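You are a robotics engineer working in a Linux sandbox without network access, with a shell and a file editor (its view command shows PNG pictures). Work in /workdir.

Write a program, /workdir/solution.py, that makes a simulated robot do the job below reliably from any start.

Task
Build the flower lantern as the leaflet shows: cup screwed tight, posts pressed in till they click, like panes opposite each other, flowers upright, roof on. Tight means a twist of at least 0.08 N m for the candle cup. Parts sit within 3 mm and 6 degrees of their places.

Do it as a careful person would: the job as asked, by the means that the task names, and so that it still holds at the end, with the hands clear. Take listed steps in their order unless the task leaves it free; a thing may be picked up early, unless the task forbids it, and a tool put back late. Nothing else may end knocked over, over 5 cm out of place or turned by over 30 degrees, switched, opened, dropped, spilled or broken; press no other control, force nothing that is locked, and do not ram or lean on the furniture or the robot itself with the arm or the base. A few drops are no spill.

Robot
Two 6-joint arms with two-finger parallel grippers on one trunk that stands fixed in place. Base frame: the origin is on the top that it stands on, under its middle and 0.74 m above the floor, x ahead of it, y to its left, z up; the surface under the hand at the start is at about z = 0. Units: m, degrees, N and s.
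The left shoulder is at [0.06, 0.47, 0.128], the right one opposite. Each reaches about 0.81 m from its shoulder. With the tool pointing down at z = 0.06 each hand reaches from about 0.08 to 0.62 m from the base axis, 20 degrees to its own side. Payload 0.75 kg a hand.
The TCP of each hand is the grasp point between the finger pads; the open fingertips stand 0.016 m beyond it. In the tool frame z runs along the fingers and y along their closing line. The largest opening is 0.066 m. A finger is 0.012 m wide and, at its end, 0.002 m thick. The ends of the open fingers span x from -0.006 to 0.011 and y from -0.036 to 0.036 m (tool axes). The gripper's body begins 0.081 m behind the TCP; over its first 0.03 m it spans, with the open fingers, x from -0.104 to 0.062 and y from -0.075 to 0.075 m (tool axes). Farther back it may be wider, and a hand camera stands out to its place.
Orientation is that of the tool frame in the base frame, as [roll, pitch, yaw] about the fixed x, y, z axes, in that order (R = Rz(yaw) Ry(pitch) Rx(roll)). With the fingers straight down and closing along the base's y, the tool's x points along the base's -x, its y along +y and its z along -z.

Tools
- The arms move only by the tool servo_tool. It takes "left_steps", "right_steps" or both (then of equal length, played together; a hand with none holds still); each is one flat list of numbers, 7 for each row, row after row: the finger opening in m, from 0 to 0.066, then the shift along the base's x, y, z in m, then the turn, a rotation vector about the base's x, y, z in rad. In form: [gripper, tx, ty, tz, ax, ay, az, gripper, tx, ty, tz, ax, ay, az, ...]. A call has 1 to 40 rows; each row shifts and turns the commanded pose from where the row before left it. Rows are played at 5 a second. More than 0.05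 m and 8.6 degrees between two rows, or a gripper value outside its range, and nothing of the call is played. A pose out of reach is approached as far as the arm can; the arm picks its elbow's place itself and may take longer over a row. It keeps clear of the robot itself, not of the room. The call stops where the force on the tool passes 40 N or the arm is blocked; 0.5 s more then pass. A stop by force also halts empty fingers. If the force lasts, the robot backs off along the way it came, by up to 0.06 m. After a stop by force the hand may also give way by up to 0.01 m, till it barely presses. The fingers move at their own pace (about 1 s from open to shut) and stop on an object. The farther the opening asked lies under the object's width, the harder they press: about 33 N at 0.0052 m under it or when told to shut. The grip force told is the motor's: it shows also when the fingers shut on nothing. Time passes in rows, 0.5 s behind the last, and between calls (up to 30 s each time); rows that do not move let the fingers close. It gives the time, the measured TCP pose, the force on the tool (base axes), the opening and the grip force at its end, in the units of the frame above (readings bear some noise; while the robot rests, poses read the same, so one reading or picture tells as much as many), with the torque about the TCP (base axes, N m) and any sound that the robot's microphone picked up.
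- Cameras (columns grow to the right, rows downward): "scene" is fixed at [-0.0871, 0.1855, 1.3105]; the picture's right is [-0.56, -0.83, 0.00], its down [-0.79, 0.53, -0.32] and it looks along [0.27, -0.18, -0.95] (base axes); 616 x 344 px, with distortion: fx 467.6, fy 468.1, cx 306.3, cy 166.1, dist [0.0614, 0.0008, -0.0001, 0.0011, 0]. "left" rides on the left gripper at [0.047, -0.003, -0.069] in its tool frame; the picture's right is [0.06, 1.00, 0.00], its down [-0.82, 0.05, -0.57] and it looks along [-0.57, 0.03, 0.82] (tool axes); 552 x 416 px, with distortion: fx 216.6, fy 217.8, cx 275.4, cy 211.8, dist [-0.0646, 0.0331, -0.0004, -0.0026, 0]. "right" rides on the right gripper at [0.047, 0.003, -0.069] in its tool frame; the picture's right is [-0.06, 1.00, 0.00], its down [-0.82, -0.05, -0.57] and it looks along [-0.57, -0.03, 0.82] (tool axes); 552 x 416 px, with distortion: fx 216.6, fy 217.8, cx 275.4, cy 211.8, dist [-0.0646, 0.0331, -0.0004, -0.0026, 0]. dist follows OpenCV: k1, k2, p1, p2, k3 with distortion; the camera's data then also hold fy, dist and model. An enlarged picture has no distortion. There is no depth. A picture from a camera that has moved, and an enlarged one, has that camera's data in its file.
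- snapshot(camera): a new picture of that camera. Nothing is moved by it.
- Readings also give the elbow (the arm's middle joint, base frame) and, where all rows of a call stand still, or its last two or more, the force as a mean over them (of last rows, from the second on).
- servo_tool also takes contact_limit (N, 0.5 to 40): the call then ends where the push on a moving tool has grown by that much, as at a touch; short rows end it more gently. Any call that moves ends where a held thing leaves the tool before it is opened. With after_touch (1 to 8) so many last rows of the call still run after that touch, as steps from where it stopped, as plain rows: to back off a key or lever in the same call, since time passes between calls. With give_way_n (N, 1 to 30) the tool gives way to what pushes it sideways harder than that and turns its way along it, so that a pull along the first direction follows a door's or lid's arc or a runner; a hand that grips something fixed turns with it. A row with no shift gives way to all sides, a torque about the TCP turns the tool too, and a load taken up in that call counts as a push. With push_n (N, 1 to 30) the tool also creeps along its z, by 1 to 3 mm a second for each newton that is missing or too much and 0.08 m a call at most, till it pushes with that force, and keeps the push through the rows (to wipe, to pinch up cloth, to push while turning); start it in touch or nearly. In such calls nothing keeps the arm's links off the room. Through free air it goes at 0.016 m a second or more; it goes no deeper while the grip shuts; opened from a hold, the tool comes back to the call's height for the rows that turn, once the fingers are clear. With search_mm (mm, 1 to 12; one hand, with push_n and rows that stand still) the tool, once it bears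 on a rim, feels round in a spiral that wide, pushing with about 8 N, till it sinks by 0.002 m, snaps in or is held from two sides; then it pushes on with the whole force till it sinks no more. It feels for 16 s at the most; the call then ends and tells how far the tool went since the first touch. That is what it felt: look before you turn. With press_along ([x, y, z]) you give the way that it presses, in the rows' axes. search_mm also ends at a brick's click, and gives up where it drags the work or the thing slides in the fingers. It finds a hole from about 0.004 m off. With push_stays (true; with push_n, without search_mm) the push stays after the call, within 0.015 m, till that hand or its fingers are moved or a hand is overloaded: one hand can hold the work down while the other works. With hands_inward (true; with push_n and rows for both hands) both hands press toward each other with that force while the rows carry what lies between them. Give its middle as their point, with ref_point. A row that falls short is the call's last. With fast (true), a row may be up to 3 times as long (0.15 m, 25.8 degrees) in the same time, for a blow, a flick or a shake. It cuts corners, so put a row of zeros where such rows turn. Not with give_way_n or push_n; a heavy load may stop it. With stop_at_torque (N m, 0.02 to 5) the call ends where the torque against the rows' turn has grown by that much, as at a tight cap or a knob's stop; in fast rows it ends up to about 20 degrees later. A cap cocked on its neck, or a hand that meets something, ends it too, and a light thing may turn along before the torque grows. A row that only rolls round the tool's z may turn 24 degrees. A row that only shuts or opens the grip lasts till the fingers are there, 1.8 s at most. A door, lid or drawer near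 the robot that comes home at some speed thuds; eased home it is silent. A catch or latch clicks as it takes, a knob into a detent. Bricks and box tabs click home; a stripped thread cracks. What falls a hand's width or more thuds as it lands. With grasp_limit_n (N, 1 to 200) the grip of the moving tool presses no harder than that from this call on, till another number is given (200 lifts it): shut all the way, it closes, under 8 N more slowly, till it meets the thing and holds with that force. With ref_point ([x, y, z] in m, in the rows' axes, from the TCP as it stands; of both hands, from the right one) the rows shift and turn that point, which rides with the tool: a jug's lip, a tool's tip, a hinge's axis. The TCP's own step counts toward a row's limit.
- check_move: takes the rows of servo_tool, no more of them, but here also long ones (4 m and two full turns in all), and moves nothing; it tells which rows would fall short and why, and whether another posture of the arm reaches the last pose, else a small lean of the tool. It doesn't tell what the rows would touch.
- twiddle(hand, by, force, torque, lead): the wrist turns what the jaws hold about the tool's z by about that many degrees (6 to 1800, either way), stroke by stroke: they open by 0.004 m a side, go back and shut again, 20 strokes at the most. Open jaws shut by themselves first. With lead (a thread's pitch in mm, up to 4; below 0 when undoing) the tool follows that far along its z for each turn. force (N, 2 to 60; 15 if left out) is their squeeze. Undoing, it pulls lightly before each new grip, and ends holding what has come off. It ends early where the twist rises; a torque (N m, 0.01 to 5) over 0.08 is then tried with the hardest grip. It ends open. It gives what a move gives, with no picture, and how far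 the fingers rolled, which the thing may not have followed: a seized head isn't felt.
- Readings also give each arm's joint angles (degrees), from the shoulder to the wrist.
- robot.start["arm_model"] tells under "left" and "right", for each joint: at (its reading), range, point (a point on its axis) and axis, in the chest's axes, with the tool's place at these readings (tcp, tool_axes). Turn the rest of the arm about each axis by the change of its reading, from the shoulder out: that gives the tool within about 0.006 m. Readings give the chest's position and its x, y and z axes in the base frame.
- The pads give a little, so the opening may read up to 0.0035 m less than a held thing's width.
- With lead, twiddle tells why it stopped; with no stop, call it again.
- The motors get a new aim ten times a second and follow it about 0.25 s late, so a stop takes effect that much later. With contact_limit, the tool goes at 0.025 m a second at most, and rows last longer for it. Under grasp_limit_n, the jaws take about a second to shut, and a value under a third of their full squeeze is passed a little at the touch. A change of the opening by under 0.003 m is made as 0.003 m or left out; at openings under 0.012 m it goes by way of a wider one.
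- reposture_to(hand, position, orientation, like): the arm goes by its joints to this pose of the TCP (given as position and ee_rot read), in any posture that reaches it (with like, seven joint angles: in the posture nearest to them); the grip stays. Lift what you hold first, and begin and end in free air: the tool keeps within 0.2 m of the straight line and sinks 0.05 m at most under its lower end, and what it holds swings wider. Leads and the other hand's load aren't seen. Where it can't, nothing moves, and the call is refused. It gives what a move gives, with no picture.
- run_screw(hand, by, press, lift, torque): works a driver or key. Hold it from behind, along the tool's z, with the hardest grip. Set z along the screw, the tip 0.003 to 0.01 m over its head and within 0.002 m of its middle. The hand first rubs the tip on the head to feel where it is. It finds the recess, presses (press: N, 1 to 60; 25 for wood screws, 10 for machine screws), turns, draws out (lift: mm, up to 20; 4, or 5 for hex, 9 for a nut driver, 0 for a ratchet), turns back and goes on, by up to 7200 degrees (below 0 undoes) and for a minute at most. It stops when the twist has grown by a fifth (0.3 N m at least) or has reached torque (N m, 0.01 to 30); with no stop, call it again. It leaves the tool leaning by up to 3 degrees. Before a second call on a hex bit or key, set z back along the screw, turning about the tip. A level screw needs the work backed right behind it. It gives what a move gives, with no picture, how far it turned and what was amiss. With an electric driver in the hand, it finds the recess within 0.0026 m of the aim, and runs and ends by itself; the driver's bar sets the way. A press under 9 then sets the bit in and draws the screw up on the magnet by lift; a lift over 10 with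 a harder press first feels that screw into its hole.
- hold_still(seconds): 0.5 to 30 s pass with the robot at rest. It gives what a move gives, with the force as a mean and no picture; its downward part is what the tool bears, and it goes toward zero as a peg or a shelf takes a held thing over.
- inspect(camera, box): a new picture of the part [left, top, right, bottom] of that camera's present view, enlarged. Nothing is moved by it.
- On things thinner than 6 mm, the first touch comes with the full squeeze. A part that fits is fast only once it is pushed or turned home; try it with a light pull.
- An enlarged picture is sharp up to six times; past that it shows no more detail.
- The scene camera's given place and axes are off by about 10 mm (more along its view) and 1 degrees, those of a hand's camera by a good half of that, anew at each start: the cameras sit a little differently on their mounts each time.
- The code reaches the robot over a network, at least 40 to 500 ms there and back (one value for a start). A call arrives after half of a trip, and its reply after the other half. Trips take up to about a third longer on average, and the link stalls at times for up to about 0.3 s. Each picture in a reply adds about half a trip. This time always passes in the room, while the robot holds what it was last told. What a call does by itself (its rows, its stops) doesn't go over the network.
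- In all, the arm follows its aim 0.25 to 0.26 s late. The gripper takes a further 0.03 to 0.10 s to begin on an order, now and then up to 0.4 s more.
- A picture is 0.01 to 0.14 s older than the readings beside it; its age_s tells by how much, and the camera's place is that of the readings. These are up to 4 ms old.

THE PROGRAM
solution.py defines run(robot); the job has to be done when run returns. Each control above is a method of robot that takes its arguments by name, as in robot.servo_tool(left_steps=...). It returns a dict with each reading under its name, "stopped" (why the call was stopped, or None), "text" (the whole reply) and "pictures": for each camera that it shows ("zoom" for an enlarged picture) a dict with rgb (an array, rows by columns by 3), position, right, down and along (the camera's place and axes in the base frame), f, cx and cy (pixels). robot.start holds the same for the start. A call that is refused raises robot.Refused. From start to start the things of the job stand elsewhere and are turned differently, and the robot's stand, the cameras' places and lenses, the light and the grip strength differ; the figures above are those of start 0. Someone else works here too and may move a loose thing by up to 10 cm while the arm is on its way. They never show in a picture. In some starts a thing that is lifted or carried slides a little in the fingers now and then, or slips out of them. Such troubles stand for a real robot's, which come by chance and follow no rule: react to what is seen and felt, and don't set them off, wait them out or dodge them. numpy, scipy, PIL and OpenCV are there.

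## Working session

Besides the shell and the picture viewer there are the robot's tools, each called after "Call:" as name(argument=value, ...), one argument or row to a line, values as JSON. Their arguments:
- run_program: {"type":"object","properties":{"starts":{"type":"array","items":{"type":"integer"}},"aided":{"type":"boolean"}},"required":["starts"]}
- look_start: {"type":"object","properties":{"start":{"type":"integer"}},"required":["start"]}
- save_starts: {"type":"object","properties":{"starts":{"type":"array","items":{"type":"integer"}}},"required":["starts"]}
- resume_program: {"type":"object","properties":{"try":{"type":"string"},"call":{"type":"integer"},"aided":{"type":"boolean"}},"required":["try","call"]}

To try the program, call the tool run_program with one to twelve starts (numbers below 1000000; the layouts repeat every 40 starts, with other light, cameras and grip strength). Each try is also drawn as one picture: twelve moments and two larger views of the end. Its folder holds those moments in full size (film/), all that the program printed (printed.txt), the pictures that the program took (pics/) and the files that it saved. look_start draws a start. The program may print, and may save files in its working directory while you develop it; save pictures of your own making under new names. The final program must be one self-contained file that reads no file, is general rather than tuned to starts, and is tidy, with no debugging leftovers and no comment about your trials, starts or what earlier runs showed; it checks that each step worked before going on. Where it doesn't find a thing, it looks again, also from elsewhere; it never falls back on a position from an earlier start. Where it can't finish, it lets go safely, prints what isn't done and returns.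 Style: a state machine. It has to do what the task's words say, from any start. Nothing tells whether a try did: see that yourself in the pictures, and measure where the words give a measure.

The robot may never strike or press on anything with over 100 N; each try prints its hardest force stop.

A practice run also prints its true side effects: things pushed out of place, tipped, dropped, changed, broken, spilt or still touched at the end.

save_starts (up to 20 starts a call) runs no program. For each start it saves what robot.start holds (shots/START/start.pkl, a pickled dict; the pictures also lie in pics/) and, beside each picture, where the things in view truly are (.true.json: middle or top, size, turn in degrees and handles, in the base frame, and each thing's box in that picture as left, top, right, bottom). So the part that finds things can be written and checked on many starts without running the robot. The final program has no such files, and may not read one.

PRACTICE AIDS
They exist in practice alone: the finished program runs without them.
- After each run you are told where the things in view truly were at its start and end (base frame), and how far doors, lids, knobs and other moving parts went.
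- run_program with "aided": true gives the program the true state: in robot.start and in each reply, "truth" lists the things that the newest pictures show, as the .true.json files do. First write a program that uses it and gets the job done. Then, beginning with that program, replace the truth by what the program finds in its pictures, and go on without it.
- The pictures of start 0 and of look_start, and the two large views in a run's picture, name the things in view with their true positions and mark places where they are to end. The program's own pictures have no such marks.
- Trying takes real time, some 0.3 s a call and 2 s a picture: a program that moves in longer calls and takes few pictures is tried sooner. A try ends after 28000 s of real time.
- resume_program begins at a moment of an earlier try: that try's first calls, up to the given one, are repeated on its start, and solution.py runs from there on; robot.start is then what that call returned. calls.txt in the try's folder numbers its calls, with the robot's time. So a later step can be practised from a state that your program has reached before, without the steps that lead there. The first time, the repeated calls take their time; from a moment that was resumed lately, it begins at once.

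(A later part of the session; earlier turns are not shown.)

```bash
cd /workdir; mkdir -p tmp; cat > tmp/survey.py <<'E'
import json,pickle,numpy as np,cv2,sys
for s in range(40):
    th={}
    for c in ['scene','left','right']:
        d=json.load(open(f'shots/{s}/pics/000_{c}.true.json'))
        for t in d['things']:
            th[(t['name'],tuple(t['centre']))]=t
    st=pickle.load(open(f'shots/{s}/start.pkl','rb'))
    print('==',s,'cam',st['pictures']['scene']['position'],st['pictures']['scene']['f'],st['pictures']['scene']['rgb'].shape,st['pictures']['left']['rgb'].shape,st['pictures']['left']['f'],'L',st['left_position'],'R',st['right_position'],st['arm_model']['left']['point'][1],st['chest position'])
    if s<12:
      for k,t in sorted(th.items()):
        print('    ',t['name'],t['centre'],t['size'],t['yaw'],t['tilt'],t['foot_top_z'],{a:b for a,b in t.items() if a not in('name','centre','size','yaw','tilt','foot_top_z','box')} or '')
E
python3 tmp/survey.py
```

```text
== 0 cam [-0.0871  0.1855  1.3105] 467.6 (344, 616, 3) (416, 552, 3) 216.6 L [0.3128, 0.1631, 0.2258] R [0.3172, -0.1535, 0.2262] [0.06, 0.47, 0.0] [-0.0001, 0.0001, 0.128]
     beeswax candle [0.144, 0.207, 0.019] [0.038, 0.038, 0.064] 78.0 90 [-0.004, 0.041] 
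     candle cup [0.448, 0.311, 0.014] [0.046, 0.046, 0.026] 148.0 3 [-0.001, 0.029] 
     flower lantern leaflet [0.622, 0.011, 0.133] [0.42, 0.193, 0.265] -90.0 0 [0.0, 0.265] 
     flower lantern work board [0.296, -0.027, 0.014] [0.68, 0.28, 0.027] -101.0 0 [0.0, 0.027] 
     grooved post [0.273, 0.289, 0.081] [0.016, 0.016, 0.139] -101.0 0 [0.011, 0.15] 
     grooved post [0.332, 0.277, 0.081] [0.016, 0.016, 0.139] -101.0 0 [0.011, 0.15] 
     grooved post [0.39, 0.266, 0.081] [0.016, 0.016, 0.139] -101.0 0 [0.011, 0.15] 
     grooved post [0.449, 0.254, 0.081] [0.016, 0.016, 0.139] -101.0 0 [0.011, 0.15] 
     heather pane [0.207, -0.167, 0.067] [0.087, 0.003, 0.112] -101.0 0 [0.011, 0.123] 
     heather pane [0.301, -0.313, 0.067] [0.087, 0.003, 0.112] -101.0 0 [0.011, 0.123] 
     lantern plinth [0.296, -0.027, 0.025] [0.13, 0.13, 0.028] -101.0 0 [0.011, 0.039] 
     lantern roof [0.386, 0.139, 0.04] [0.13, 0.13, 0.058] -101.0 0 [0.011, 0.069] 
     lavender pane [0.183, -0.289, 0.067] [0.087, 0.003, 0.112] -101.0 0 [0.011, 0.123] 
     lavender pane [0.325, -0.19, 0.067] [0.087, 0.003, 0.112] -101.0 0 [0.011, 0.123] 
     pink fluted bead [0.433, 0.45, 0.023] [0.056, 0.056, 0.024] -90.0 0 [0.011, 0.035] 
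     purple square bead [0.303, 0.45, 0.024] [0.036, 0.036, 0.026] -42.0 0 [0.011, 0.037] 
== 1 cam [-0.5623 -1.2503  0.6811] 467.6 (344, 616, 3) (416, 552, 3) 216.6 L [0.2911, 0.2003, 0.29] R [0.3465, -0.0683, 0.2249] [0.06, 0.47, 0.0] [-0.0001, 0.0001, 0.1279]
     beeswax candle [0.515, 0.277, 0.032] [0.038, 0.038, 0.064] 170.0 0 [0.0, 0.064] 
     candle cup [0.169, 0.117, 0.024] [0.046, 0.046, 0.026] 56.0 0 [0.011, 0.037] 
     flower lantern leaflet [0.579, -0.018, 0.133] [0.42, 0.193, 0.265] -90.0 0 [0.0, 0.265] 
     flower lantern work board [0.29, 0.016, 0.014] [0.68, 0.28, 0.027] -95.0 0 [0.0, 0.027] 
     grooved post [0.231, 0.327, 0.081] [0.016, 0.016, 0.139] -95.0 0 [0.011, 0.15] 
     grooved post [0.291, 0.322, 0.081] [0.016, 0.016, 0.139] -95.0 0 [0.011, 0.15] 
     grooved post [0.351, 0.317, 0.081] [0.016, 0.016, 0.139] -95.0 0 [0.011, 0.15] 
     grooved post [0.41, 0.312, 0.081] [0.016, 0.016, 0.139] -95.0 0 [0.011, 0.15] 
     heather pane [0.217, -0.133, 0.067] [0.087, 0.003, 0.112] -95.0 0 [0.011, 0.123] 
     heather pane [0.327, -0.268, 0.067] [0.087, 0.003, 0.112] -95.0 0 [0.011, 0.123] 
     lantern plinth [0.29, 0.016, 0.025] [0.13, 0.13, 0.028] -95.0 0 [0.011, 0.039] 
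     lantern roof [0.336, 0.215, 0.04] [0.13, 0.13, 0.058] -107.0 0 [0.011, 0.069] 
     lavender pane [0.207, -0.258, 0.067] [0.087, 0.003, 0.112] -95.0 0 [0.011, 0.123] 
     lavender pane [0.337, -0.144, 0.067] [0.087, 0.003, 0.112] -95.0 0 [0.011, 0.123] 
     pink fluted bead [0.383, 0.45, 0.023] [0.056, 0.056, 0.024] -90.0 0 [0.011, 0.035] 
     purple square bead [0.253, 0.45, 0.024] [0.036, 0.036, 0.026] -42.0 0 [0.011, 0.037] 
== 2 cam [ 0.1072 -0.0315  1.0283] 466.6 (344, 616, 3) (416, 552, 3) 216.6 L [0.3232, 0.1396, 0.2265] R [0.3318, -0.1204, 0.2665] [0.06, 0.47, 0.0] [-0.0002, -0.0001, 0.1278]
     beeswax candle [0.496, 0.288, 0.019] [0.038, 0.038, 0.064] 94.0 90 [-0.008, 0.045] 
     candle cup [0.136, 0.266, 0.014] [0.046, 0.046, 0.026] -107.0 4 [-0.001, 0.029] 
     flower lantern leaflet [0.632, -0.05, 0.133] [0.42, 0.193, 0.265] -90.0 0 [0.0, 0.265] 
     flower lantern work board [0.335, -0.04, 0.014] [0.68, 0.28, 0.027] -82.0 0 [0.0, 0.027] 
     grooved post [0.211, 0.251, 0.081] [0.016, 0.016, 0.139] -82.0 0 [0.011, 0.15] 
     grooved post [0.27, 0.259, 0.081] [0.016, 0.016, 0.139] -82.0 0 [0.011, 0.15] 
     grooved post [0.33, 0.267, 0.081] [0.016, 0.016, 0.139] -82.0 0 [0.011, 0.15] 
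     grooved post [0.389, 0.274, 0.081] [0.016, 0.016, 0.139] -82.0 0 [0.011, 0.15] 
     heather pane [0.296, -0.202, 0.067] [0.087, 0.003, 0.112] -82.0 0 [0.011, 0.123] 
     heather pane [0.431, -0.31, 0.067] [0.087, 0.003, 0.112] -82.0 0 [0.011, 0.123] 
     lantern plinth [0.335, -0.04, 0.025] [0.13, 0.13, 0.028] -82.0 0 [0.011, 0.039] 
     lantern roof [0.361, 0.115, 0.04] [0.13, 0.13, 0.058] 100.0 0 [0.011, 0.069] 
     lavender pane [0.313, -0.326, 0.067] [0.087, 0.003, 0.112] -82.0 0 [0.011, 0.123] 
     lavender pane [0.415, -0.186, 0.067] [0.087, 0.003, 0.112] -82.0 0 [0.011, 0.123] 
     pink fluted bead [0.433, 0.4, 0.023] [0.056, 0.056, 0.024] -90.0 0 [0.011, 0.035] 
     purple square bead [0.303, 0.4, 0.024] [0.036, 0.036, 0.026] -42.0 0 [0.011, 0.037] 
== 3 cam [-0.5858 -1.0062  1.083 ] 467.6 (344, 616, 3) (416, 552, 3) 216.6 L [0.3559, 0.2183, 0.2266] R [0.3282, -0.1283, 0.2581] [0.06, 0.47, 0.0] [0.0001, 0.0001, 0.1278]
     beeswax candle [0.02, 0.201, 0.032] [0.038, 0.038, 0.064] 42.0 0 [0.0, 0.064] 
     candle cup [0.226, 0.151, 0.024] [0.046, 0.046, 0.026] -144.0 0 [0.011, 0.037] 
     flower lantern leaflet [0.566, 0.017, 0.133] [0.42, 0.193, 0.265] -90.0 0 [0.0, 0.265] 
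     flower lantern work board [0.313, 0.0, 0.014] [0.68, 0.28, 0.027] -90.0 0 [0.0, 0.027] 
     grooved post [0.228, 0.305, 0.081] [0.016, 0.016, 0.139] -90.0 0 [0.011, 0.15] 
     grooved post [0.288, 0.305, 0.081] [0.016, 0.016, 0.139] -90.0 0 [0.011, 0.15] 
     grooved post [0.348, 0.305, 0.081] [0.016, 0.016, 0.139] -90.0 0 [0.011, 0.15] 
     grooved post [0.408, 0.305, 0.081] [0.016, 0.016, 0.139] -90.0 0 [0.011, 0.15] 
     heather pane [0.253, -0.155, 0.067] [0.087, 0.003, 0.112] -90.0 0 [0.011, 0.123] 
     heather pane [0.373, -0.28, 0.067] [0.087, 0.003, 0.112] -90.0 0 [0.011, 0.123] 
     lantern plinth [0.313, 0.0, 0.025] [0.13, 0.13, 0.028] -90.0 0 [0.011, 0.039] 
     lantern roof [0.368, 0.18, 0.04] [0.13, 0.13, 0.058] -90.0 0 [0.011, 0.069] 
     lavender pane [0.253, -0.28, 0.067] [0.087, 0.003, 0.112] -90.0 0 [0.011, 0.123] 
     lavender pane [0.373, -0.155, 0.067] [0.087, 0.003, 0.112] -90.0 0 [0.011, 0.123] 
     pink fluted bead [0.383, 0.45, 0.023] [0.056, 0.056, 0.024] -90.0 0 [0.011, 0.035] 
     purple square bead [0.253, 0.45, 0.024] [0.036, 0.036, 0.026] -42.0 0 [0.011, 0.037] 
== 4 cam [-0.5659  1.0217  1.1594] 467.6 (344, 616, 3) (416, 552, 3) 216.6 L [0.3461, 0.2337, 0.2261] R [0.3509, -0.0409, 0.2244] [0.06, 0.47, 0.0] [0.0002, -0.0, 0.128]
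     beeswax candle [0.359, 0.446, 0.019] [0.038, 0.038, 0.064] -2.0 90 [-0.006, 0.044] 
     candle cup [0.236, 0.211, 0.024] [0.046, 0.046, 0.026] 119.0 0 [0.011, 0.037] 
     flower lantern leaflet [0.626, 0.086, 0.133] [0.42, 0.193, 0.265] -92.0 0 [0.0, 0.265] 
     flower lantern work board [0.351, 0.041, 0.014] [0.68, 0.28, 0.027] -92.0 0 [0.0, 0.027] 
     grooved post [0.276, 0.349, 0.081] [0.016, 0.016, 0.139] -92.0 0 [0.011, 0.15] 
     grooved post [0.335, 0.347, 0.081] [0.016, 0.016, 0.139] -92.0 0 [0.011, 0.15] 
     grooved post [0.395, 0.345, 0.081] [0.016, 0.016, 0.139] -92.0 0 [0.011, 0.15] 
     grooved post [0.455, 0.343, 0.081] [0.016, 0.016, 0.139] -92.0 0 [0.011, 0.15] 
     heather pane [0.286, -0.112, 0.067] [0.087, 0.003, 0.112] -92.0 0 [0.011, 0.123] 
     heather pane [0.401, -0.24, 0.067] [0.087, 0.003, 0.112] -92.0 0 [0.011, 0.123] 
     lantern plinth [0.351, 0.041, 0.025] [0.13, 0.13, 0.028] -92.0 0 [0.011, 0.039] 
     lantern roof [0.411, 0.219, 0.04] [0.13, 0.13, 0.058] -92.0 0 [0.011, 0.069] 
     lavender pane [0.281, -0.237, 0.067] [0.087, 0.003, 0.112] -92.0 0 [0.011, 0.123] 
     lavender pane [0.405, -0.116, 0.067] [0.087, 0.003, 0.112] -92.0 0 [0.011, 0.123] 
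     pink fluted bead [0.433, 0.55, 0.023] [0.056, 0.056, 0.024] -90.0 0 [0.011, 0.035] 
     purple square bead [0.303, 0.55, 0.024] [0.036, 0.036, 0.026] -42.0 0 [0.011, 0.037] 
== 5 cam [ 0.083  -0.0361  1.0211] 467.6 (344, 616, 3) (416, 552, 3) 216.6 L [0.293, 0.1984, 0.306] R [0.3412, -0.0883, 0.2248] [0.06, 0.47, 0.0] [0.0001, 0.0001, 0.1281]
     beeswax candle [0.507, 0.24, 0.032] [0.038, 0.038, 0.064] 97.0 0 [0.0, 0.064] 
     candle cup [0.13, 0.15, 0.013] [0.046, 0.046, 0.026] 117.0 0 [0.0, 0.026] 
     flower lantern leaflet [0.576, -0.017, 0.133] [0.42, 0.193, 0.265] -92.0 0 [0.0, 0.265] 
     flower lantern work board [0.313, 0.0, 0.014] [0.68, 0.28, 0.027] -90.0 0 [0.0, 0.027] 
     grooved post [0.228, 0.305, 0.081] [0.016, 0.016, 0.139] -90.0 0 [0.011, 0.15] 
     grooved post [0.288, 0.305, 0.081] [0.016, 0.016, 0.139] -90.0 0 [0.011, 0.15] 
     grooved post [0.348, 0.305, 0.081] [0.016, 0.016, 0.139] -90.0 0 [0.011, 0.15] 
     grooved post [0.408, 0.305, 0.081] [0.016, 0.016, 0.139] -90.0 0 [0.011, 0.15] 
     heather pane [0.253, -0.155, 0.067] [0.087, 0.003, 0.112] -90.0 0 [0.011, 0.123] 
     heather pane [0.373, -0.28, 0.067] [0.087, 0.003, 0.112] -90.0 0 [0.011, 0.123] 
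     lantern plinth [0.313, 0.0, 0.025] [0.13, 0.13, 0.028] -90.0 0 [0.011, 0.039] 
     lantern roof [0.368, 0.18, 0.04] [0.13, 0.13, 0.058] -90.0 0 [0.011, 0.069] 
     lavender pane [0.253, -0.28, 0.067] [0.087, 0.003, 0.112] -90.0 0 [0.011, 0.123] 
     lavender pane [0.373, -0.155, 0.067] [0.087, 0.003, 0.112] -90.0 0 [0.011, 0.123] 
     pink fluted bead [0.383, 0.45, 0.023] [0.056, 0.056, 0.024] -90.0 0 [0.011, 0.035] 
     purple square bead [0.253, 0.45, 0.024] [0.036, 0.036, 0.026] -42.0 0 [0.011, 0.037] 
== 6 cam [0.131  0.0935 0.9984] 352.9 (344, 616, 3) (416, 552, 3) 216.6 L [0.2741, 0.0909, 0.2803] R [0.39, -0.2939, 0.226] [0.06, 0.47, 0.0] [0.0001, 0.0002, 0.128]
     beeswax candle [0.17, 0.037, 0.019] [0.038, 0.038, 0.064] -95.0 90 [-0.004, 0.041] 
     candle cup [0.465, 0.25, 0.014] [0.046, 0.046, 0.026] -25.0 4 [-0.001, 0.029] 
     flower lantern leaflet [0.632, -0.1, 0.133] [0.42, 0.193, 0.265] -90.0 0 [0.0, 0.265] 
     flower lantern work board [0.357, -0.102, 0.014] [0.68, 0.28, 0.027] -94.0 0 [0.0, 0.027] 
     grooved post [0.293, 0.208, 0.081] [0.016, 0.016, 0.139] -94.0 0 [0.011, 0.15] 
     grooved post [0.353, 0.204, 0.081] [0.016, 0.016, 0.139] -94.0 0 [0.011, 0.15] 
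     grooved post [0.413, 0.2, 0.081] [0.016, 0.016, 0.139] -94.0 0 [0.011, 0.15] 
     grooved post [0.473, 0.196, 0.081] [0.016, 0.016, 0.139] -94.0 0 [0.011, 0.15] 
     heather pane [0.287, -0.252, 0.067] [0.087, 0.003, 0.112] -94.0 0 [0.011, 0.123] 
     heather pane [0.398, -0.385, 0.067] [0.087, 0.003, 0.112] -94.0 0 [0.011, 0.123] 
     lantern plinth [0.357, -0.102, 0.025] [0.13, 0.13, 0.028] -94.0 0 [0.011, 0.039] 
     lantern roof [0.424, 0.074, 0.04] [0.13, 0.13, 0.058] -94.0 0 [0.011, 0.069] 
     lavender pane [0.279, -0.377, 0.067] [0.087, 0.003, 0.112] -94.0 0 [0.011, 0.123] 
     lavender pane [0.407, -0.26, 0.067] [0.087, 0.003, 0.112] -94.0 0 [0.011, 0.123] 
     pink fluted bead [0.433, 0.35, 0.023] [0.056, 0.056, 0.024] -90.0 0 [0.011, 0.035] 
     purple square bead [0.303, 0.35, 0.024] [0.036, 0.036, 0.026] -42.0 0 [0.011, 0.037] 
== 7 cam [-0.0451 -0.2443  1.3161] 467.6 (344, 616, 3) (416, 552, 3) 216.6 L [0.3202, 0.1497, 0.2806] R [0.3291, -0.1264, 0.2538] [0.06, 0.47, 0.0] [-0.0002, -0.0002, 0.1281]
     beeswax candle [0.155, 0.188, 0.032] [0.038, 0.038, 0.064] -97.0 0 [0.0, 0.064] 
     candle cup [0.245, 0.025, 0.024] [0.046, 0.046, 0.026] 77.0 0 [0.011, 0.037] 
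     flower lantern leaflet [0.623, -0.119, 0.133] [0.42, 0.193, 0.265] -92.0 0 [0.0, 0.265] 
     flower lantern work board [0.363, -0.05, 0.014] [0.68, 0.28, 0.027] -90.0 0 [0.0, 0.027] 
     grooved post [0.278, 0.255, 0.081] [0.016, 0.016, 0.139] -90.0 0 [0.011, 0.15] 
     grooved post [0.338, 0.255, 0.081] [0.016, 0.016, 0.139] -90.0 0 [0.011, 0.15] 
     grooved post [0.398, 0.255, 0.081] [0.016, 0.016, 0.139] -90.0 0 [0.011, 0.15] 
     grooved post [0.458, 0.255, 0.081] [0.016, 0.016, 0.139] -90.0 0 [0.011, 0.15] 
     heather pane [0.303, -0.205, 0.067] [0.087, 0.003, 0.112] -90.0 0 [0.011, 0.123] 
     heather pane [0.423, -0.33, 0.067] [0.087, 0.003, 0.112] -90.0 0 [0.011, 0.123] 
     lantern plinth [0.363, -0.05, 0.025] [0.13, 0.13, 0.028] -90.0 0 [0.011, 0.039] 
     lantern roof [0.395, 0.156, 0.04] [0.13, 0.13, 0.058] -178.0 0 [0.011, 0.069] 
     lavender pane [0.303, -0.33, 0.067] [0.087, 0.003, 0.112] -90.0 0 [0.011, 0.123] 
     lavender pane [0.423, -0.205, 0.067] [0.087, 0.003, 0.112] -90.0 0 [0.011, 0.123] 
     pink fluted bead [0.433, 0.4, 0.023] [0.056, 0.056, 0.024] -90.0 0 [0.011, 0.035] 
     purple square bead [0.303, 0.4, 0.024] [0.036, 0.036, 0.026] -42.0 0 [0.011, 0.037] 
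== 8 cam [-0.0171  0.0208  1.361 ] 467.6 (344, 616, 3) (416, 552, 3) 216.6 L [0.291, 0.2015, 0.2839] R [0.3453, -0.0719, 0.2248] [0.06, 0.47, 0.0] [0.0002, -0.0, 0.1281]
     beeswax candle [0.165, 0.28, 0.043] [0.038, 0.038, 0.064] -142.0 0 [0.011, 0.075] 
     candle cup [0.149, 0.197, 0.019] [0.046, 0.046, 0.026] 107.0 44 [-0.009, 0.047] 
     flower lantern leaflet [0.632, 0.05, 0.133] [0.42, 0.193, 0.265] -90.0 0 [0.0, 0.265] 
     flower lantern work board [0.325, 0.053, 0.014] [0.68, 0.28, 0.027] -81.0 0 [0.0, 0.027] 
     grooved post [0.192, 0.341, 0.081] [0.016, 0.016, 0.139] -81.0 0 [0.011, 0.15] 
     grooved post [0.252, 0.35, 0.081] [0.016, 0.016, 0.139] -81.0 0 [0.011, 0.15] 
     grooved post [0.311, 0.36, 0.081] [0.016, 0.016, 0.139] -81.0 0 [0.011, 0.15] 
     grooved post [0.37, 0.37, 0.081] [0.016, 0.016, 0.139] -81.0 0 [0.011, 0.15] 
     heather pane [0.291, -0.109, 0.067] [0.087, 0.003, 0.112] -81.0 0 [0.011, 0.123] 
     heather pane [0.429, -0.214, 0.067] [0.087, 0.003, 0.112] -81.0 0 [0.011, 0.123] 
     lantern plinth [0.325, 0.053, 0.025] [0.13, 0.13, 0.028] -81.0 0 [0.011, 0.039] 
     lantern roof [0.351, 0.24, 0.04] [0.13, 0.13, 0.058] -81.0 0 [0.011, 0.069] 
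     lavender pane [0.311, -0.233, 0.067] [0.087, 0.003, 0.112] -81.0 0 [0.011, 0.123] 
     lavender pane [0.409, -0.09, 0.067] [0.087, 0.003, 0.112] -81.0 0 [0.011, 0.123] 
     pink fluted bead [0.433, 0.5, 0.023] [0.056, 0.056, 0.024] -90.0 0 [0.011, 0.035] 
     purple square bead [0.303, 0.5, 0.024] [0.036, 0.036, 0.026] -42.0 0 [0.011, 0.037] 
== 9 cam [-0.4142 -1.1186  1.2117] 467.6 (344, 616, 3) (416, 552, 3) 216.6 L [0.3399, 0.0928, 0.225] R [0.3421, -0.2384, 0.2666] [0.06, 0.47, 0.0] [-0.0001, -0.0001, 0.128]
     beeswax candle [0.113, 0.03, 0.019] [0.038, 0.038, 0.064] -89.0 90 [-0.004, 0.041] 
     candle cup [0.138, 0.193, 0.013] [0.046, 0.046, 0.026] 105.0 0 [0.0, 0.026] 
     flower lantern leaflet [0.582, -0.1, 0.133] [0.42, 0.193, 0.265] -90.0 0 [0.0, 0.265] 
     flower lantern work board [0.316, -0.117, 0.014] [0.68, 0.28, 0.027] -90.0 0 [0.0, 0.027] 
     grooved post [0.23, 0.187, 0.081] [0.016, 0.016, 0.139] -90.0 0 [0.011, 0.15] 
     grooved post [0.29, 0.188, 0.081] [0.016, 0.016, 0.139] -90.0 0 [0.011, 0.15] 
     grooved post [0.35, 0.188, 0.081] [0.016, 0.016, 0.139] -90.0 0 [0.011, 0.15] 
     grooved post [0.41, 0.188, 0.081] [0.016, 0.016, 0.139] -90.0 0 [0.011, 0.15] 
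     heather pane [0.257, -0.272, 0.067] [0.087, 0.003, 0.112] -90.0 0 [0.011, 0.123] 
     heather pane [0.378, -0.397, 0.067] [0.087, 0.003, 0.112] -90.0 0 [0.011, 0.123] 
     lantern plinth [0.316, -0.117, 0.025] [0.13, 0.13, 0.028] -90.0 0 [0.011, 0.039] 
     lantern roof [0.365, 0.071, 0.04] [0.13, 0.13, 0.058] 47.0 0 [0.011, 0.069] 
     lavender pane [0.258, -0.397, 0.067] [0.087, 0.003, 0.112] -90.0 0 [0.011, 0.123] 
     lavender pane [0.377, -0.272, 0.067] [0.087, 0.003, 0.112] -90.0 0 [0.011, 0.123] 
     pink fluted bead [0.383, 0.35, 0.023] [0.056, 0.056, 0.024] -90.0 0 [0.011, 0.035] 
     purple square bead [0.253, 0.35, 0.024] [0.036, 0.036, 0.026] -42.0 0 [0.011, 0.037] 
== 10 cam [ 0.0141 -0.2581  0.9586] 386.0 (344, 616, 3) (416, 552, 3) 216.6 L [0.3361, 0.1046, 0.2252] R [0.3571, -0.2154, 0.2262] [0.06, 0.47, 0.0] [-0.0001, 0.0, 0.1281]
     beeswax candle [0.187, 0.034, 0.043] [0.038, 0.038, 0.064] -68.0 0 [0.011, 0.075] 
     candle cup [0.199, 0.296, 0.013] [0.046, 0.046, 0.026] -179.0 0 [0.0, 0.026] 
     flower lantern leaflet [0.615, -0.026, 0.133] [0.42, 0.193, 0.265] -87.0 0 [0.0, 0.265] 
     flower lantern work board [0.293, -0.063, 0.014] [0.68, 0.28, 0.027] -87.0 0 [0.0, 0.027] 
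     grooved post [0.194, 0.237, 0.081] [0.016, 0.016, 0.139] -87.0 0 [0.011, 0.15] 
     grooved post [0.254, 0.24, 0.081] [0.016, 0.016, 0.139] -87.0 0 [0.011, 0.15] 
     grooved post [0.314, 0.243, 0.081] [0.016, 0.016, 0.139] -87.0 0 [0.011, 0.15] 
     grooved post [0.374, 0.246, 0.081] [0.016, 0.016, 0.139] -87.0 0 [0.011, 0.15] 
     heather pane [0.241, -0.221, 0.067] [0.087, 0.003, 0.112] -87.0 0 [0.011, 0.123] 
     heather pane [0.367, -0.34, 0.067] [0.087, 0.003, 0.112] -87.0 0 [0.011, 0.123] 
     lantern plinth [0.293, -0.063, 0.025] [0.13, 0.13, 0.028] -87.0 0 [0.011, 0.039] 
     lantern roof [0.35, 0.124, 0.04] [0.13, 0.13, 0.058] -74.0 0 [0.011, 0.069] 
     lavender pane [0.247, -0.346, 0.067] [0.087, 0.003, 0.112] -87.0 0 [0.011, 0.123] 
     lavender pane [0.361, -0.215, 0.067] [0.087, 0.003, 0.112] -87.0 0 [0.011, 0.123] 
     pink fluted bead [0.433, 0.4, 0.023] [0.056, 0.056, 0.024] -90.0 0 [0.011, 0.035] 
     purple square bead [0.303, 0.4, 0.024] [0.036, 0.036, 0.026] -42.0 0 [0.011, 0.037] 
== 11 cam [ 0.0489 -0.573   0.8077] 436.5 (344, 616, 3) (416, 552, 3) 216.6 L [0.3323, 0.1179, 0.2255] R [0.3106, -0.1666, 0.2472] [0.06, 0.47, 0.0] [0.0002, -0.0001, 0.1278]
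     beeswax candle [0.237, 0.123, 0.043] [0.038, 0.038, 0.064] -174.0 0 [0.011, 0.075] 
     candle cup [0.191, 0.225, 0.013] [0.046, 0.046, 0.026] -169.0 0 [0.0, 0.026] 
     flower lantern leaflet [0.632, -0.1, 0.133] [0.42, 0.193, 0.265] -90.0 0 [0.0, 0.265] 
     flower lantern work board [0.368, -0.083, 0.014] [0.68, 0.28, 0.027] -90.0 0 [0.0, 0.027] 
     grooved post [0.282, 0.221, 0.081] [0.016, 0.016, 0.139] -90.0 0 [0.011, 0.15] 
     grooved post [0.342, 0.221, 0.081] [0.016, 0.016, 0.139] -90.0 0 [0.011, 0.15] 
     grooved post [0.402, 0.222, 0.081] [0.016, 0.016, 0.139] -90.0 0 [0.011, 0.15] 
     grooved post [0.462, 0.222, 0.081] [0.016, 0.016, 0.139] -90.0 0 [0.011, 0.15] 
     heather pane [0.308, -0.239, 0.067] [0.087, 0.003, 0.112] -90.0 0 [0.011, 0.123] 
     heather pane [0.428, -0.363, 0.067] [0.087, 0.003, 0.112] -90.0 0 [0.011, 0.123] 
     lantern plinth [0.368, -0.083, 0.025] [0.13, 0.13, 0.028] -90.0 0 [0.011, 0.039] 
     lantern roof [0.409, 0.111, 0.04] [0.13, 0.13, 0.058] 71.0 0 [0.011, 0.069] 
     lavender pane [0.308, -0.364, 0.067] [0.087, 0.003, 0.112] -90.0 0 [0.011, 0.123] 
     lavender pane [0.428, -0.238, 0.067] [0.087, 0.003, 0.112] -90.0 0 [0.011, 0.123] 
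     pink fluted bead [0.433, 0.35, 0.023] [0.056, 0.056, 0.024] -90.0 0 [0.011, 0.035] 
     purple square bead [0.303, 0.35, 0.024] [0.036, 0.036, 0.026] -42.0 0 [0.011, 0.037] 
== 12 cam [-0.3718 -0.7599  1.3675] 467.6 (344, 616, 3) (416, 552, 3) 216.6 L [0.2823, 0.2135, 0.3123] R [0.3395, -0.0922, 0.2247] [0.06, 0.47, 0.0] [-0.0, 0.0001, 0.128]
== 13 cam [ 0.084  -0.0869  0.9982] 386.5 (344, 616, 3) (416, 552, 3) 216.6 L [0.3105, 0.1684, 0.2817] R [0.3447, -0.0771, 0.2246] [0.06, 0.47, 0.0] [-0.0, -0.0002, 0.1281]
== 14 cam [-0.0934 -0.5761  1.0777] 467.6 (344, 616, 3) (416, 552, 3) 216.6 L [0.2816, 0.2149, 0.2916] R [0.3478, -0.0622, 0.2248] [0.06, 0.47, 0.0] [-0.0001, -0.0001, 0.1279]
== 15 cam [ 0.0577 -0.2498  0.9619] 431.8 (344, 616, 3) (416, 552, 3) 216.6 L [0.3568, 0.2165, 0.2262] R [0.3335, -0.1133, 0.2251] [0.06, 0.47, 0.0] [0.0001, 0.0, 0.1278]
== 16 cam [-0.5249 -0.8481  1.3221] 467.6 (344, 616, 3) (416, 552, 3) 216.6 L [0.3299, 0.1241, 0.2593] R [0.3261, -0.1336, 0.2257] [0.06, 0.47, 0.0] [0.0, -0.0001, 0.1279]
== 17 cam [ 0.1185 -0.2365  0.959 ] 365.3 (344, 616, 3) (416, 552, 3) 216.6 L [0.3005, 0.186, 0.2683] R [0.3489, -0.0533, 0.2244] [0.06, 0.47, 0.0] [0.0001, 0.0, 0.128]
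== 18 cam [-0.5372 -1.4278  1.4802] 467.6 (344, 616, 3) (416, 552, 3) 216.6 L [0.3202, 0.1471, 0.2256] R [0.338, -0.1001, 0.2251] [0.06, 0.47, 0.0] [0.0, 0.0, 0.1281]
== 19 cam [-0.0129 -0.1951  0.9637] 456.0 (344, 616, 3) (416, 552, 3) 216.6 L [0.3239, 0.1406, 0.2752] R [0.3141, -0.1586, 0.2265] [0.06, 0.47, 0.0] [0.0, 0.0, 0.1279]
== 20 cam [-0.1539 -0.2273  1.2775] 467.6 (344, 616, 3) (416, 552, 3) 216.6 L [0.319, 0.1523, 0.2778] R [0.3442, -0.0762, 0.2247] [0.06, 0.47, 0.0] [0.0, -0.0, 0.1279]
== 21 cam [0.0461 0.0946 1.1138] 439.5 (344, 616, 3) (416, 552, 3) 216.6 L [0.354, 0.3685, 0.3177] R [0.3958, -0.4689, 0.2033] [0.06, 0.47, 0.0] [-0.0, -0.0, 0.1279]
== 22 cam [-0.9614 -2.0428  1.5053] 467.6 (344, 616, 3) (416, 552, 3) 216.6 L [0.3221, 0.1436, 0.2253] R [0.3197, -0.1488, 0.2697] [0.06, 0.47, 0.0] [-0.0001, 0.0001, 0.1281]
== 23 cam [-0.6865 -1.4248  1.4621] 467.6 (344, 616, 3) (416, 552, 3) 216.6 L [0.3356, 0.1072, 0.2252] R [0.3235, -0.14, 0.2482] [0.06, 0.47, 0.0] [0.0001, -0.0001, 0.128]
== 24 cam [-0.1374 -0.1765  1.29  ] 467.6 (344, 616, 3) (416, 552, 3) 216.6 L [0.3591, 0.2128, 0.226] R [0.3364, -0.1065, 0.2248] [0.06, 0.47, 0.0] [0.0001, -0.0001, 0.1281]
== 25 cam [-0.2202 -0.1678  1.2781] 467.6 (344, 616, 3) (416, 552, 3) 216.6 L [0.3485, 0.0528, 0.2247] R [0.2822, -0.2128, 0.2958] [0.06, 0.47, 0.0] [-0.0001, -0.0001, 0.128]
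== 26 cam [-0.2875 -0.7805  0.9796] 467.6 (344, 616, 3) (416, 552, 3) 216.6 L [0.2752, 0.0869, 0.2746] R [0.3568, -0.216, 0.226] [0.06, 0.47, 0.0] [0.0001, 0.0, 0.1281]
== 27 cam [ 0.0723 -0.0738  1.0128] 442.3 (344, 616, 3) (416, 552, 3) 216.6 L [0.303, 0.1823, 0.2943] R [0.334, -0.1142, 0.2259] [0.06, 0.47, 0.0] [0.0, 0.0, 0.128]
== 28 cam [ 0.0964 -0.034   1.0005] 303.0 (344, 616, 3) (416, 552, 3) 216.6 L [0.3416, 0.085, 0.2255] R [0.3075, -0.2827, 0.3426] [0.06, 0.47, 0.0] [-0.0002, 0.0, 0.1279]
== 29 cam [ 0.0725 -0.0077  1.0155] 443.3 (344, 616, 3) (416, 552, 3) 216.6 L [0.3679, 0.2874, 0.2266] R [0.2878, -0.0232, 0.2244] [0.06, 0.47, 0.0] [-0.0, 0.0002, 0.128]
== 30 cam [-0.0023 -0.3022  1.3108] 467.6 (344, 616, 3) (416, 552, 3) 216.6 L [0.3264, 0.1348, 0.2607] R [0.3077, -0.1729, 0.279] [0.06, 0.47, 0.0] [0.0001, 0.0001, 0.128]
== 31 cam [-0.0196 -0.1624  0.9969] 421.7 (344, 616, 3) (416, 552, 3) 216.6 L [0.3205, 0.1476, 0.2259] R [0.2758, -0.0852, 0.2686] [0.06, 0.47, 0.0] [-0.0001, -0.0002, 0.128]
== 32 cam [-0.6979 -1.3453  1.2848] 467.6 (344, 616, 3) (416, 552, 3) 216.6 L [0.3531, 0.2859, 0.2269] R [0.2884, -0.0191, 0.2242] [0.06, 0.47, 0.0] [0.0001, 0.0, 0.1281]
== 33 cam [0.077  0.7131 0.3381] 428.9 (344, 616, 3) (416, 552, 3) 216.6 L [0.3467, 0.0637, 0.2246] R [0.3039, -0.1804, 0.2819] [0.06, 0.47, 0.0] [-0.0, -0.0001, 0.1279]
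== 34 cam [ 0.0774 -0.1789  1.0013] 317.0 (344, 616, 3) (416, 552, 3) 216.6 L [0.2946, 0.2966, 0.3453] R [0.3462, -0.0664, 0.2247] [0.06, 0.47, 0.0] [0.0, -0.0, 0.1279]
== 35 cam [ 0.0982 -0.1052  0.9671] 422.2 (344, 616, 3) (416, 552, 3) 216.6 L [0.3593, 0.2133, 0.2258] R [0.3288, -0.1277, 0.2255] [0.06, 0.47, 0.0] [0.0, 0.0, 0.128]
== 36 cam [-0.1116 -0.252   1.3185] 467.6 (344, 616, 3) (416, 552, 3) 216.6 L [0.326, 0.1344, 0.226] R [0.3348, -0.1092, 0.2251] [0.06, 0.47, 0.0] [-0.0, 0.0002, 0.1281]
== 37 cam [ 0.0787 -0.0602  1.0031] 457.8 (344, 616, 3) (416, 552, 3) 216.6 L [0.3587, 0.2138, 0.2262] R [0.3248, -0.1383, 0.2459] [0.06, 0.47, 0.0] [-0.0001, 0.0, 0.1279]
== 38 cam [-0.1115  0.4078  0.8421] 452.7 (344, 616, 3) (416, 552, 3) 216.6 L [0.341, 0.3296, 0.3042] R [0.3475, -0.062, 0.247] [0.06, 0.47, 0.0] [0.0001, 0.0002, 0.1278]
== 39 cam [-0.0959 -0.2065  1.2955] 467.6 (344, 616, 3) (416, 552, 3) 216.6 L [0.3315, 0.1199, 0.2254] R [0.311, -0.1666, 0.2502] [0.06, 0.47, 0.0] [0.0, -0.0, 0.128]
```

```bash
cd /workdir; cat > tmp/survey2.py <<'E'
import json,pickle,numpy as np,cv2,sys
for s in range(40):
    th={}
    for c in ['scene','left','right']:
        d=json.load(open(f'shots/{s}/pics/000_{c}.true.json'))
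        for t in d['things']:
            th[(t['name'],tuple(t['centre']))]=t
    T=list(th.values())
    g=lambda n:[t for t in T if t['name']==n]
    b=g('flower lantern work board')[0]
    a=np.radians(b['yaw']+90);R=np.array([[np.cos(a),np.sin(a)],[-np.sin(a),np.cos(a)]])
    rel=lambda t:(np.round(R@(np.array(t['centre'][:2])-b['centre'][:2])*1000).astype(int).tolist())
    f=lambda n:' '.join(f"{[int(x*1000) for x in t['centre']]}rel{rel(t)} y{t['yaw']:.0f} t{t['tilt']}" for t in g(n))
    print(s,'B',b['centre'][:2],b['yaw']+90,'|pl',rel(g('lantern plinth')[0]),'|cup',f('candle cup'),'|cand',f('beeswax candle'),'|roof',[(rel(t),t['yaw']-b['yaw'],t['tilt']) for t in g('lantern roof')],'|lav',[rel(t) for t in g('lavender pane')], 'lf',[t['centre'][:2] for t in g('flower lantern leaflet')], set(t['name'] for t in T)-{'lantern plinth','candle cup','beeswax candle','lantern roof','lavender pane','heather pane','grooved post','flower lantern work board','flower lantern leaflet','pink fluted bead','purple square bead'} or '')
ims=[]
for s in range(40):
    st=pickle.load(open(f'shots/{s}/start.pkl','rb'))
    im=st['pictures']['scene']['rgb'][:,:,::-1].copy()
    cv2.putText(im,str(s),(5,25),0,0.9,(0,0,255),2)
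    ims.append(im)
for k in range(0,40,12):
    sub=ims[k:k+12]
    while len(sub)<12: sub.append(ims[0]*0)
    cv2.imwrite(f'tmp/sc{k}.png',np.vstack([np.hstack(sub[i:i+3]) for i in range(0,12,3)]))
E
python3 tmp/survey2.py
```

```text
0 B [0.296, -0.027] -11.0 |pl [0, 0] |cup [448, 311, 14]rel[85, 361] y148 t3 |cand [144, 207, 19]rel[-194, 201] y78 t90 |roof [([57, 180], 0.0, 0)] |lav [[60, -154], [-61, -279]] lf [[0.622, 0.011]] 
1 B [0.29, 0.016] -5.0 |pl [0, 0] |cup [169, 117, 24]rel[-129, 90] y56 t0 |cand [515, 277, 32]rel[201, 280] y170 t0 |roof [([28, 202], -12.0, 0)] |lav [[61, -155], [-59, -280]] lf [[0.579, -0.018]] 
2 B [0.335, -0.04] 8.0 |pl [0, 0] |cup [136, 266, 14]rel[-154, 331] y-107 t4 |cand [496, 288, 19]rel[205, 302] y94 t90 |roof [([47, 150], 182.0, 0)] |lav [[59, -156], [-62, -280]] lf [[0.632, -0.05]] 
3 B [0.313, 0.0] 0.0 |pl [0, 0] |cup [226, 151, 24]rel[-87, 151] y-144 t0 |cand [20, 201, 32]rel[-293, 201] y42 t0 |roof [([55, 180], 0.0, 0)] |lav [[60, -155], [-60, -280]] lf [[0.566, 0.017]] 
4 B [0.351, 0.041] -2.0 |pl [0, 0] |cup [236, 211, 24]rel[-121, 166] y119 t0 |cand [359, 446, 19]rel[-6, 405] y-2 t90 |roof [([54, 180], 0.0, 0)] |lav [[59, -155], [-60, -280]] lf [[0.626, 0.086]] 
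5 B [0.313, 0.0] 0.0 |pl [0, 0] |cup [130, 150, 13]rel[-183, 150] y117 t0 |cand [507, 240, 32]rel[194, 240] y97 t0 |roof [([55, 180], 0.0, 0)] |lav [[60, -155], [-60, -280]] lf [[0.576, -0.017]] 
6 B [0.357, -0.102] -4.0 |pl [0, 0] |cup [465, 250, 14]rel[83, 359] y-25 t4 |cand [170, 37, 19]rel[-196, 126] y-95 t90 |roof [([55, 180], 0.0, 0)] |lav [[61, -154], [-59, -280]] lf [[0.632, -0.1]] 
7 B [0.363, -0.05] 0.0 |pl [0, 0] |cup [245, 25, 24]rel[-118, 75] y77 t0 |cand [155, 188, 32]rel[-208, 238] y-97 t0 |roof [([32, 206], -88.0, 0)] |lav [[60, -155], [-60, -280]] lf [[0.623, -0.119]] 
8 B [0.325, 0.053] 9.0 |pl [0, 0] |cup [149, 197, 19]rel[-151, 170] y107 t44 |cand [165, 280, 43]rel[-123, 249] y-142 t0 |roof [([55, 181], 0.0, 0)] |lav [[61, -154], [-59, -280]] lf [[0.632, 0.05]] 
9 B [0.316, -0.117] 0.0 |pl [0, 0] |cup [138, 193, 13]rel[-178, 310] y105 t0 |cand [113, 30, 19]rel[-203, 147] y-89 t90 |roof [([49, 188], 137.0, 0)] |lav [[61, -155], [-58, -280]] lf [[0.582, -0.1]] 
10 B [0.293, -0.063] 3.0 |pl [0, 0] |cup [199, 296, 13]rel[-75, 363] y-179 t0 |cand [187, 34, 43]rel[-101, 102] y-68 t0 |roof [([67, 184], 13.0, 0)] |lav [[60, -155], [-61, -280]] lf [[0.615, -0.026]] 
11 B [0.368, -0.083] 0.0 |pl [0, 0] |cup [191, 225, 13]rel[-177, 308] y-169 t0 |cand [237, 123, 43]rel[-131, 206] y-174 t0 |roof [([41, 194], 161.0, 0)] |lav [[60, -155], [-60, -281]] lf [[0.632, -0.1]] 
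12 B [0.363, 0.05] 0.0 |pl [0, 0] |cup [184, 344, 13]rel[-179, 294] y29 t0 |cand [570, 325, 19]rel[207, 275] y81 t90 |roof [([55, 180], 0.0, 0)] |lav [[60, -155], [-60, -280]] lf [[0.621, 0.021]] 
13 B [0.324, 0.024] -2.0 |pl [0, 0] |cup [542, 302, 13]rel[208, 285] y-28 t0 |cand [269, 282, 43]rel[-64, 256] y150 t0 |roof [([54, 181], 0.0, 0)] |lav [[60, -154], [-58, -280]] lf [[0.611, -0.102]] 
14 B [0.373, 0.074] 1.0 |pl [0, 0] |cup [241, 435, 13]rel[-126, 363] y-177 t0 |cand [192, 300, 32]rel[-177, 229] y-125 t0 |roof [([28, 193], 0.0, 0)] |lav [[60, -155], [-60, -279]] lf [[0.632, 0.1]] 
15 B [0.319, 0.012] 1.0 |pl [0, 0] |cup [237, 141, 24]rel[-80, 130] y-89 t0 |cand [78, 137, 32]rel[-239, 129] y-35 t0 |roof [([36, 199], 178.0, 0)] |lav [[59, -155], [-61, -280]] lf [[0.576, -0.003]] 
16 B [0.314, -0.061] -4.0 |pl [0, 0] |cup [496, 251, 14]rel[160, 324] y177 t4 |cand [137, 233, 19]rel[-197, 281] y84 t90 |roof [([-31, 156], 103.0, 0)] |lav [[59, -155], [-62, -279]] lf [[0.617, -0.024]] 
17 B [0.365, 0.048] 0.0 |pl [0, 0] |cup [189, 215, 13]rel[-176, 167] y165 t0 |cand [280, 297, 43]rel[-85, 249] y-170 t0 |roof [([54, 180], 0.0, 0)] |lav [[60, -155], [-60, -281]] lf [[0.63, 0.065]] 
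18 B [0.374, -0.03] -1.0 |pl [0, 0] |cup [310, 127, 24]rel[-67, 156] y-152 t0 |cand [186, 186, 32]rel[-192, 213] y-145 t0 |roof [([55, 180], 0.0, 0)] |lav [[61, -155], [-59, -280]] lf [[0.632, -0.05]] 
19 B [0.321, -0.059] 0.0 |pl [0, 0] |cup [129, 163, 13]rel[-192, 222] y-133 t0 |cand [248, 90, 43]rel[-73, 149] y30 t0 |roof [([39, 193], -90.0, 0)] |lav [[60, -155], [-61, -280]] lf [[0.575, -0.046]] 
20 B [0.313, 0.0] 0.0 |pl [0, 0] |cup [135, 288, 13]rel[-178, 288] y95 t0 |cand [57, 135, 32]rel[-256, 135] y-146 t0 |roof [([56, 203], -75.0, 0)] |lav [[60, -155], [-60, -280]] lf [[0.582, 0.0]] 
21 B [0.357, 0.11] 2.0 |pl [0, 0] |cup [201, 459, 18]rel[-144, 354] y-124 t27 |cand [225, 182, 43]rel[-129, 77] y79 t0 |roof [([77, 197], 162.0, 0)] |lav [[59, -156], [-62, -280]] lf [] {'green ball bead'}
22 B [0.322, -0.054] 0.0 |pl [0, 0] |cup [133, 31, 13]rel[-189, 85] y-61 t0 |cand [126, 243, 19]rel[-196, 297] y-90 t90 |roof [([54, 180], 0.0, 0)] |lav [[60, -155], [-59, -281]] lf [[0.579, -0.13]] 
23 B [0.312, -0.048] 2.0 |pl [0, 0] |cup [177, 188, 24]rel[-127, 241] y-152 t0 |cand [48, 225, 32]rel[-254, 282] y-59 t0 |roof [([55, 180], 0.0, 0)] |lav [[60, -155], [-61, -280]] lf [[0.58, 0.028]] 
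24 B [0.326, -0.007] 1.0 |pl [0, 0] |cup [138, 98, 13]rel[-186, 108] y101 t0 |cand [195, 208, 43]rel[-127, 217] y81 t0 |roof [([56, 180], 0.0, 0)] |lav [[59, -155], [-61, -280]] lf [[0.582, 0.0]] 
25 B [0.313, -0.1] 0.0 |pl [0, 0] |cup [258, 7, 24]rel[-55, 107] y-95 t0 |cand [126, 4, 32]rel[-187, 104] y-155 t0 |roof [([55, 180], 0.0, 0)] |lav [[60, -155], [-60, -280]] lf [[0.569, -0.132]] 
26 B [0.296, -0.068] 2.0 |pl [0, 0] |cup [123, 282, 13]rel[-161, 356] y153 t0 |cand [170, 4, 43]rel[-123, 76] y-176 t0 |roof [([26, 151], 90.0, 0)] |lav [[61, -155], [-59, -280]] lf [[0.571, -0.178]] 
27 B [0.307, 0.004] 1.0 |pl [0, 0] |cup [136, 151, 13]rel[-168, 150] y24 t0 |cand [199, 147, 43]rel[-105, 145] y1 t0 |roof [([44, 204], 263.0, 0)] |lav [[59, -156], [-61, -280]] lf [[0.574, -0.037]] 
28 B [0.354, -0.139] 2.0 |pl [0, 0] |cup [269, 82, 24]rel[-77, 224] y11 t0 |cand [141, 62, 19]rel[-206, 208] y-84 t90 |roof [([53, 180], 0.0, 0)] |lav [[61, -154], [-58, -280]] lf [[0.632, -0.1]] 
29 B [0.303, 0.064] 4.0 |pl [0, 0] |cup [185, 218, 24]rel[-107, 162] y14 t0 |cand [179, 317, 43]rel[-106, 261] y171 t0 |roof [([56, 180], 0.0, 0)] |lav [[60, -156], [-61, -280]] lf [[0.581, 0.06]] 
30 B [0.363, -0.05] 0.0 |pl [0, 0] |cup [258, 34, 24]rel[-105, 84] y95 t0 |cand [172, 184, 32]rel[-191, 234] y-125 t0 |roof [([51, 163], 110.0, 0)] |lav [[60, -155], [-60, -280]] lf [[0.632, -0.05]] 
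31 B [0.266, -0.042] 2.0 |pl [0, 0] |cup [95, 294, 14]rel[-159, 342] y-49 t3 |cand [218, 205, 43]rel[-39, 249] y-62 t0 |roof [([81, 206], 167.0, 0)] |lav [[60, -155], [-61, -280]] lf [[0.567, -0.013]] 
32 B [0.363, 0.1] 0.0 |pl [0, 0] |cup [180, 323, 13]rel[-183, 223] y-98 t0 |cand [552, 432, 32]rel[189, 332] y129 t0 |roof [([66, 169], 238.0, 0)] |lav [[60, -155], [-60, -280]] lf [[0.635, 0.122]] 
33 B [0.361, -0.117] 0.0 |pl [0, 0] |cup [237, 249, 13]rel[-124, 366] y-177 t0 |cand [345, 278, 32]rel[-16, 395] y167 t0 |roof [([55, 180], 0.0, 0)] |lav [[60, -155], [-60, -280]] lf [[0.628, -0.042]] 
34 B [0.263, 0.044] -1.0 |pl [0, 0] |cup [173, 245, 24]rel[-93, 199] y-123 t0 |cand [444, 410, 32]rel[175, 369] y-71 t0 |roof [([57, 179], 0.0, 0)] |lav [[60, -156], [-62, -279]] lf [[0.56, 0.027]] 
35 B [0.363, 0.0] 0.0 |pl [0, 0] |cup [182, 182, 13]rel[-181, 182] y-99 t0 |cand [356, 361, 32]rel[-7, 361] y1 t0 |roof [([14, 173], -15.0, 0)] |lav [[60, -155], [-60, -280]] lf [[0.621, -0.002]] 
36 B [0.294, -0.035] 1.0 |pl [0, 0] |cup [117, 82, 13]rel[-175, 120] y126 t0 |cand [513, 318, 32]rel[225, 349] y122 t0 |roof [([7, 187], -25.0, 0)] |lav [[60, -155], [-59, -280]] lf [[0.567, -0.043]] 
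37 B [0.327, -0.012] 1.0 |pl [0, 0] |cup [270, 181, 24]rel[-54, 194] y35 t0 |cand [144, 150, 32]rel[-180, 165] y131 t0 |roof [([56, 180], 0.0, 0)] |lav [[58, -155], [-63, -279]] lf [[0.583, 0.053]] 
38 B [0.313, 0.05] 0.0 |pl [0, 0] |cup [477, 310, 13]rel[164, 260] y178 t0 |cand [70, 171, 32]rel[-243, 121] y-177 t0 |roof [([0, 193], 224.0, 0)] |lav [[60, -155], [-60, -280]] lf [[0.581, 0.056]] 
39 B [0.341, -0.075] -3.0 |pl [0, 0] |cup [183, 55, 13]rel[-165, 122] y-65 t0 |cand [150, 175, 19]rel[-204, 240] y-99 t90 |roof [([55, 180], 0.0, 0)] |lav [[60, -155], [-59, -280]] lf [[0.623, -0.032]] 
```

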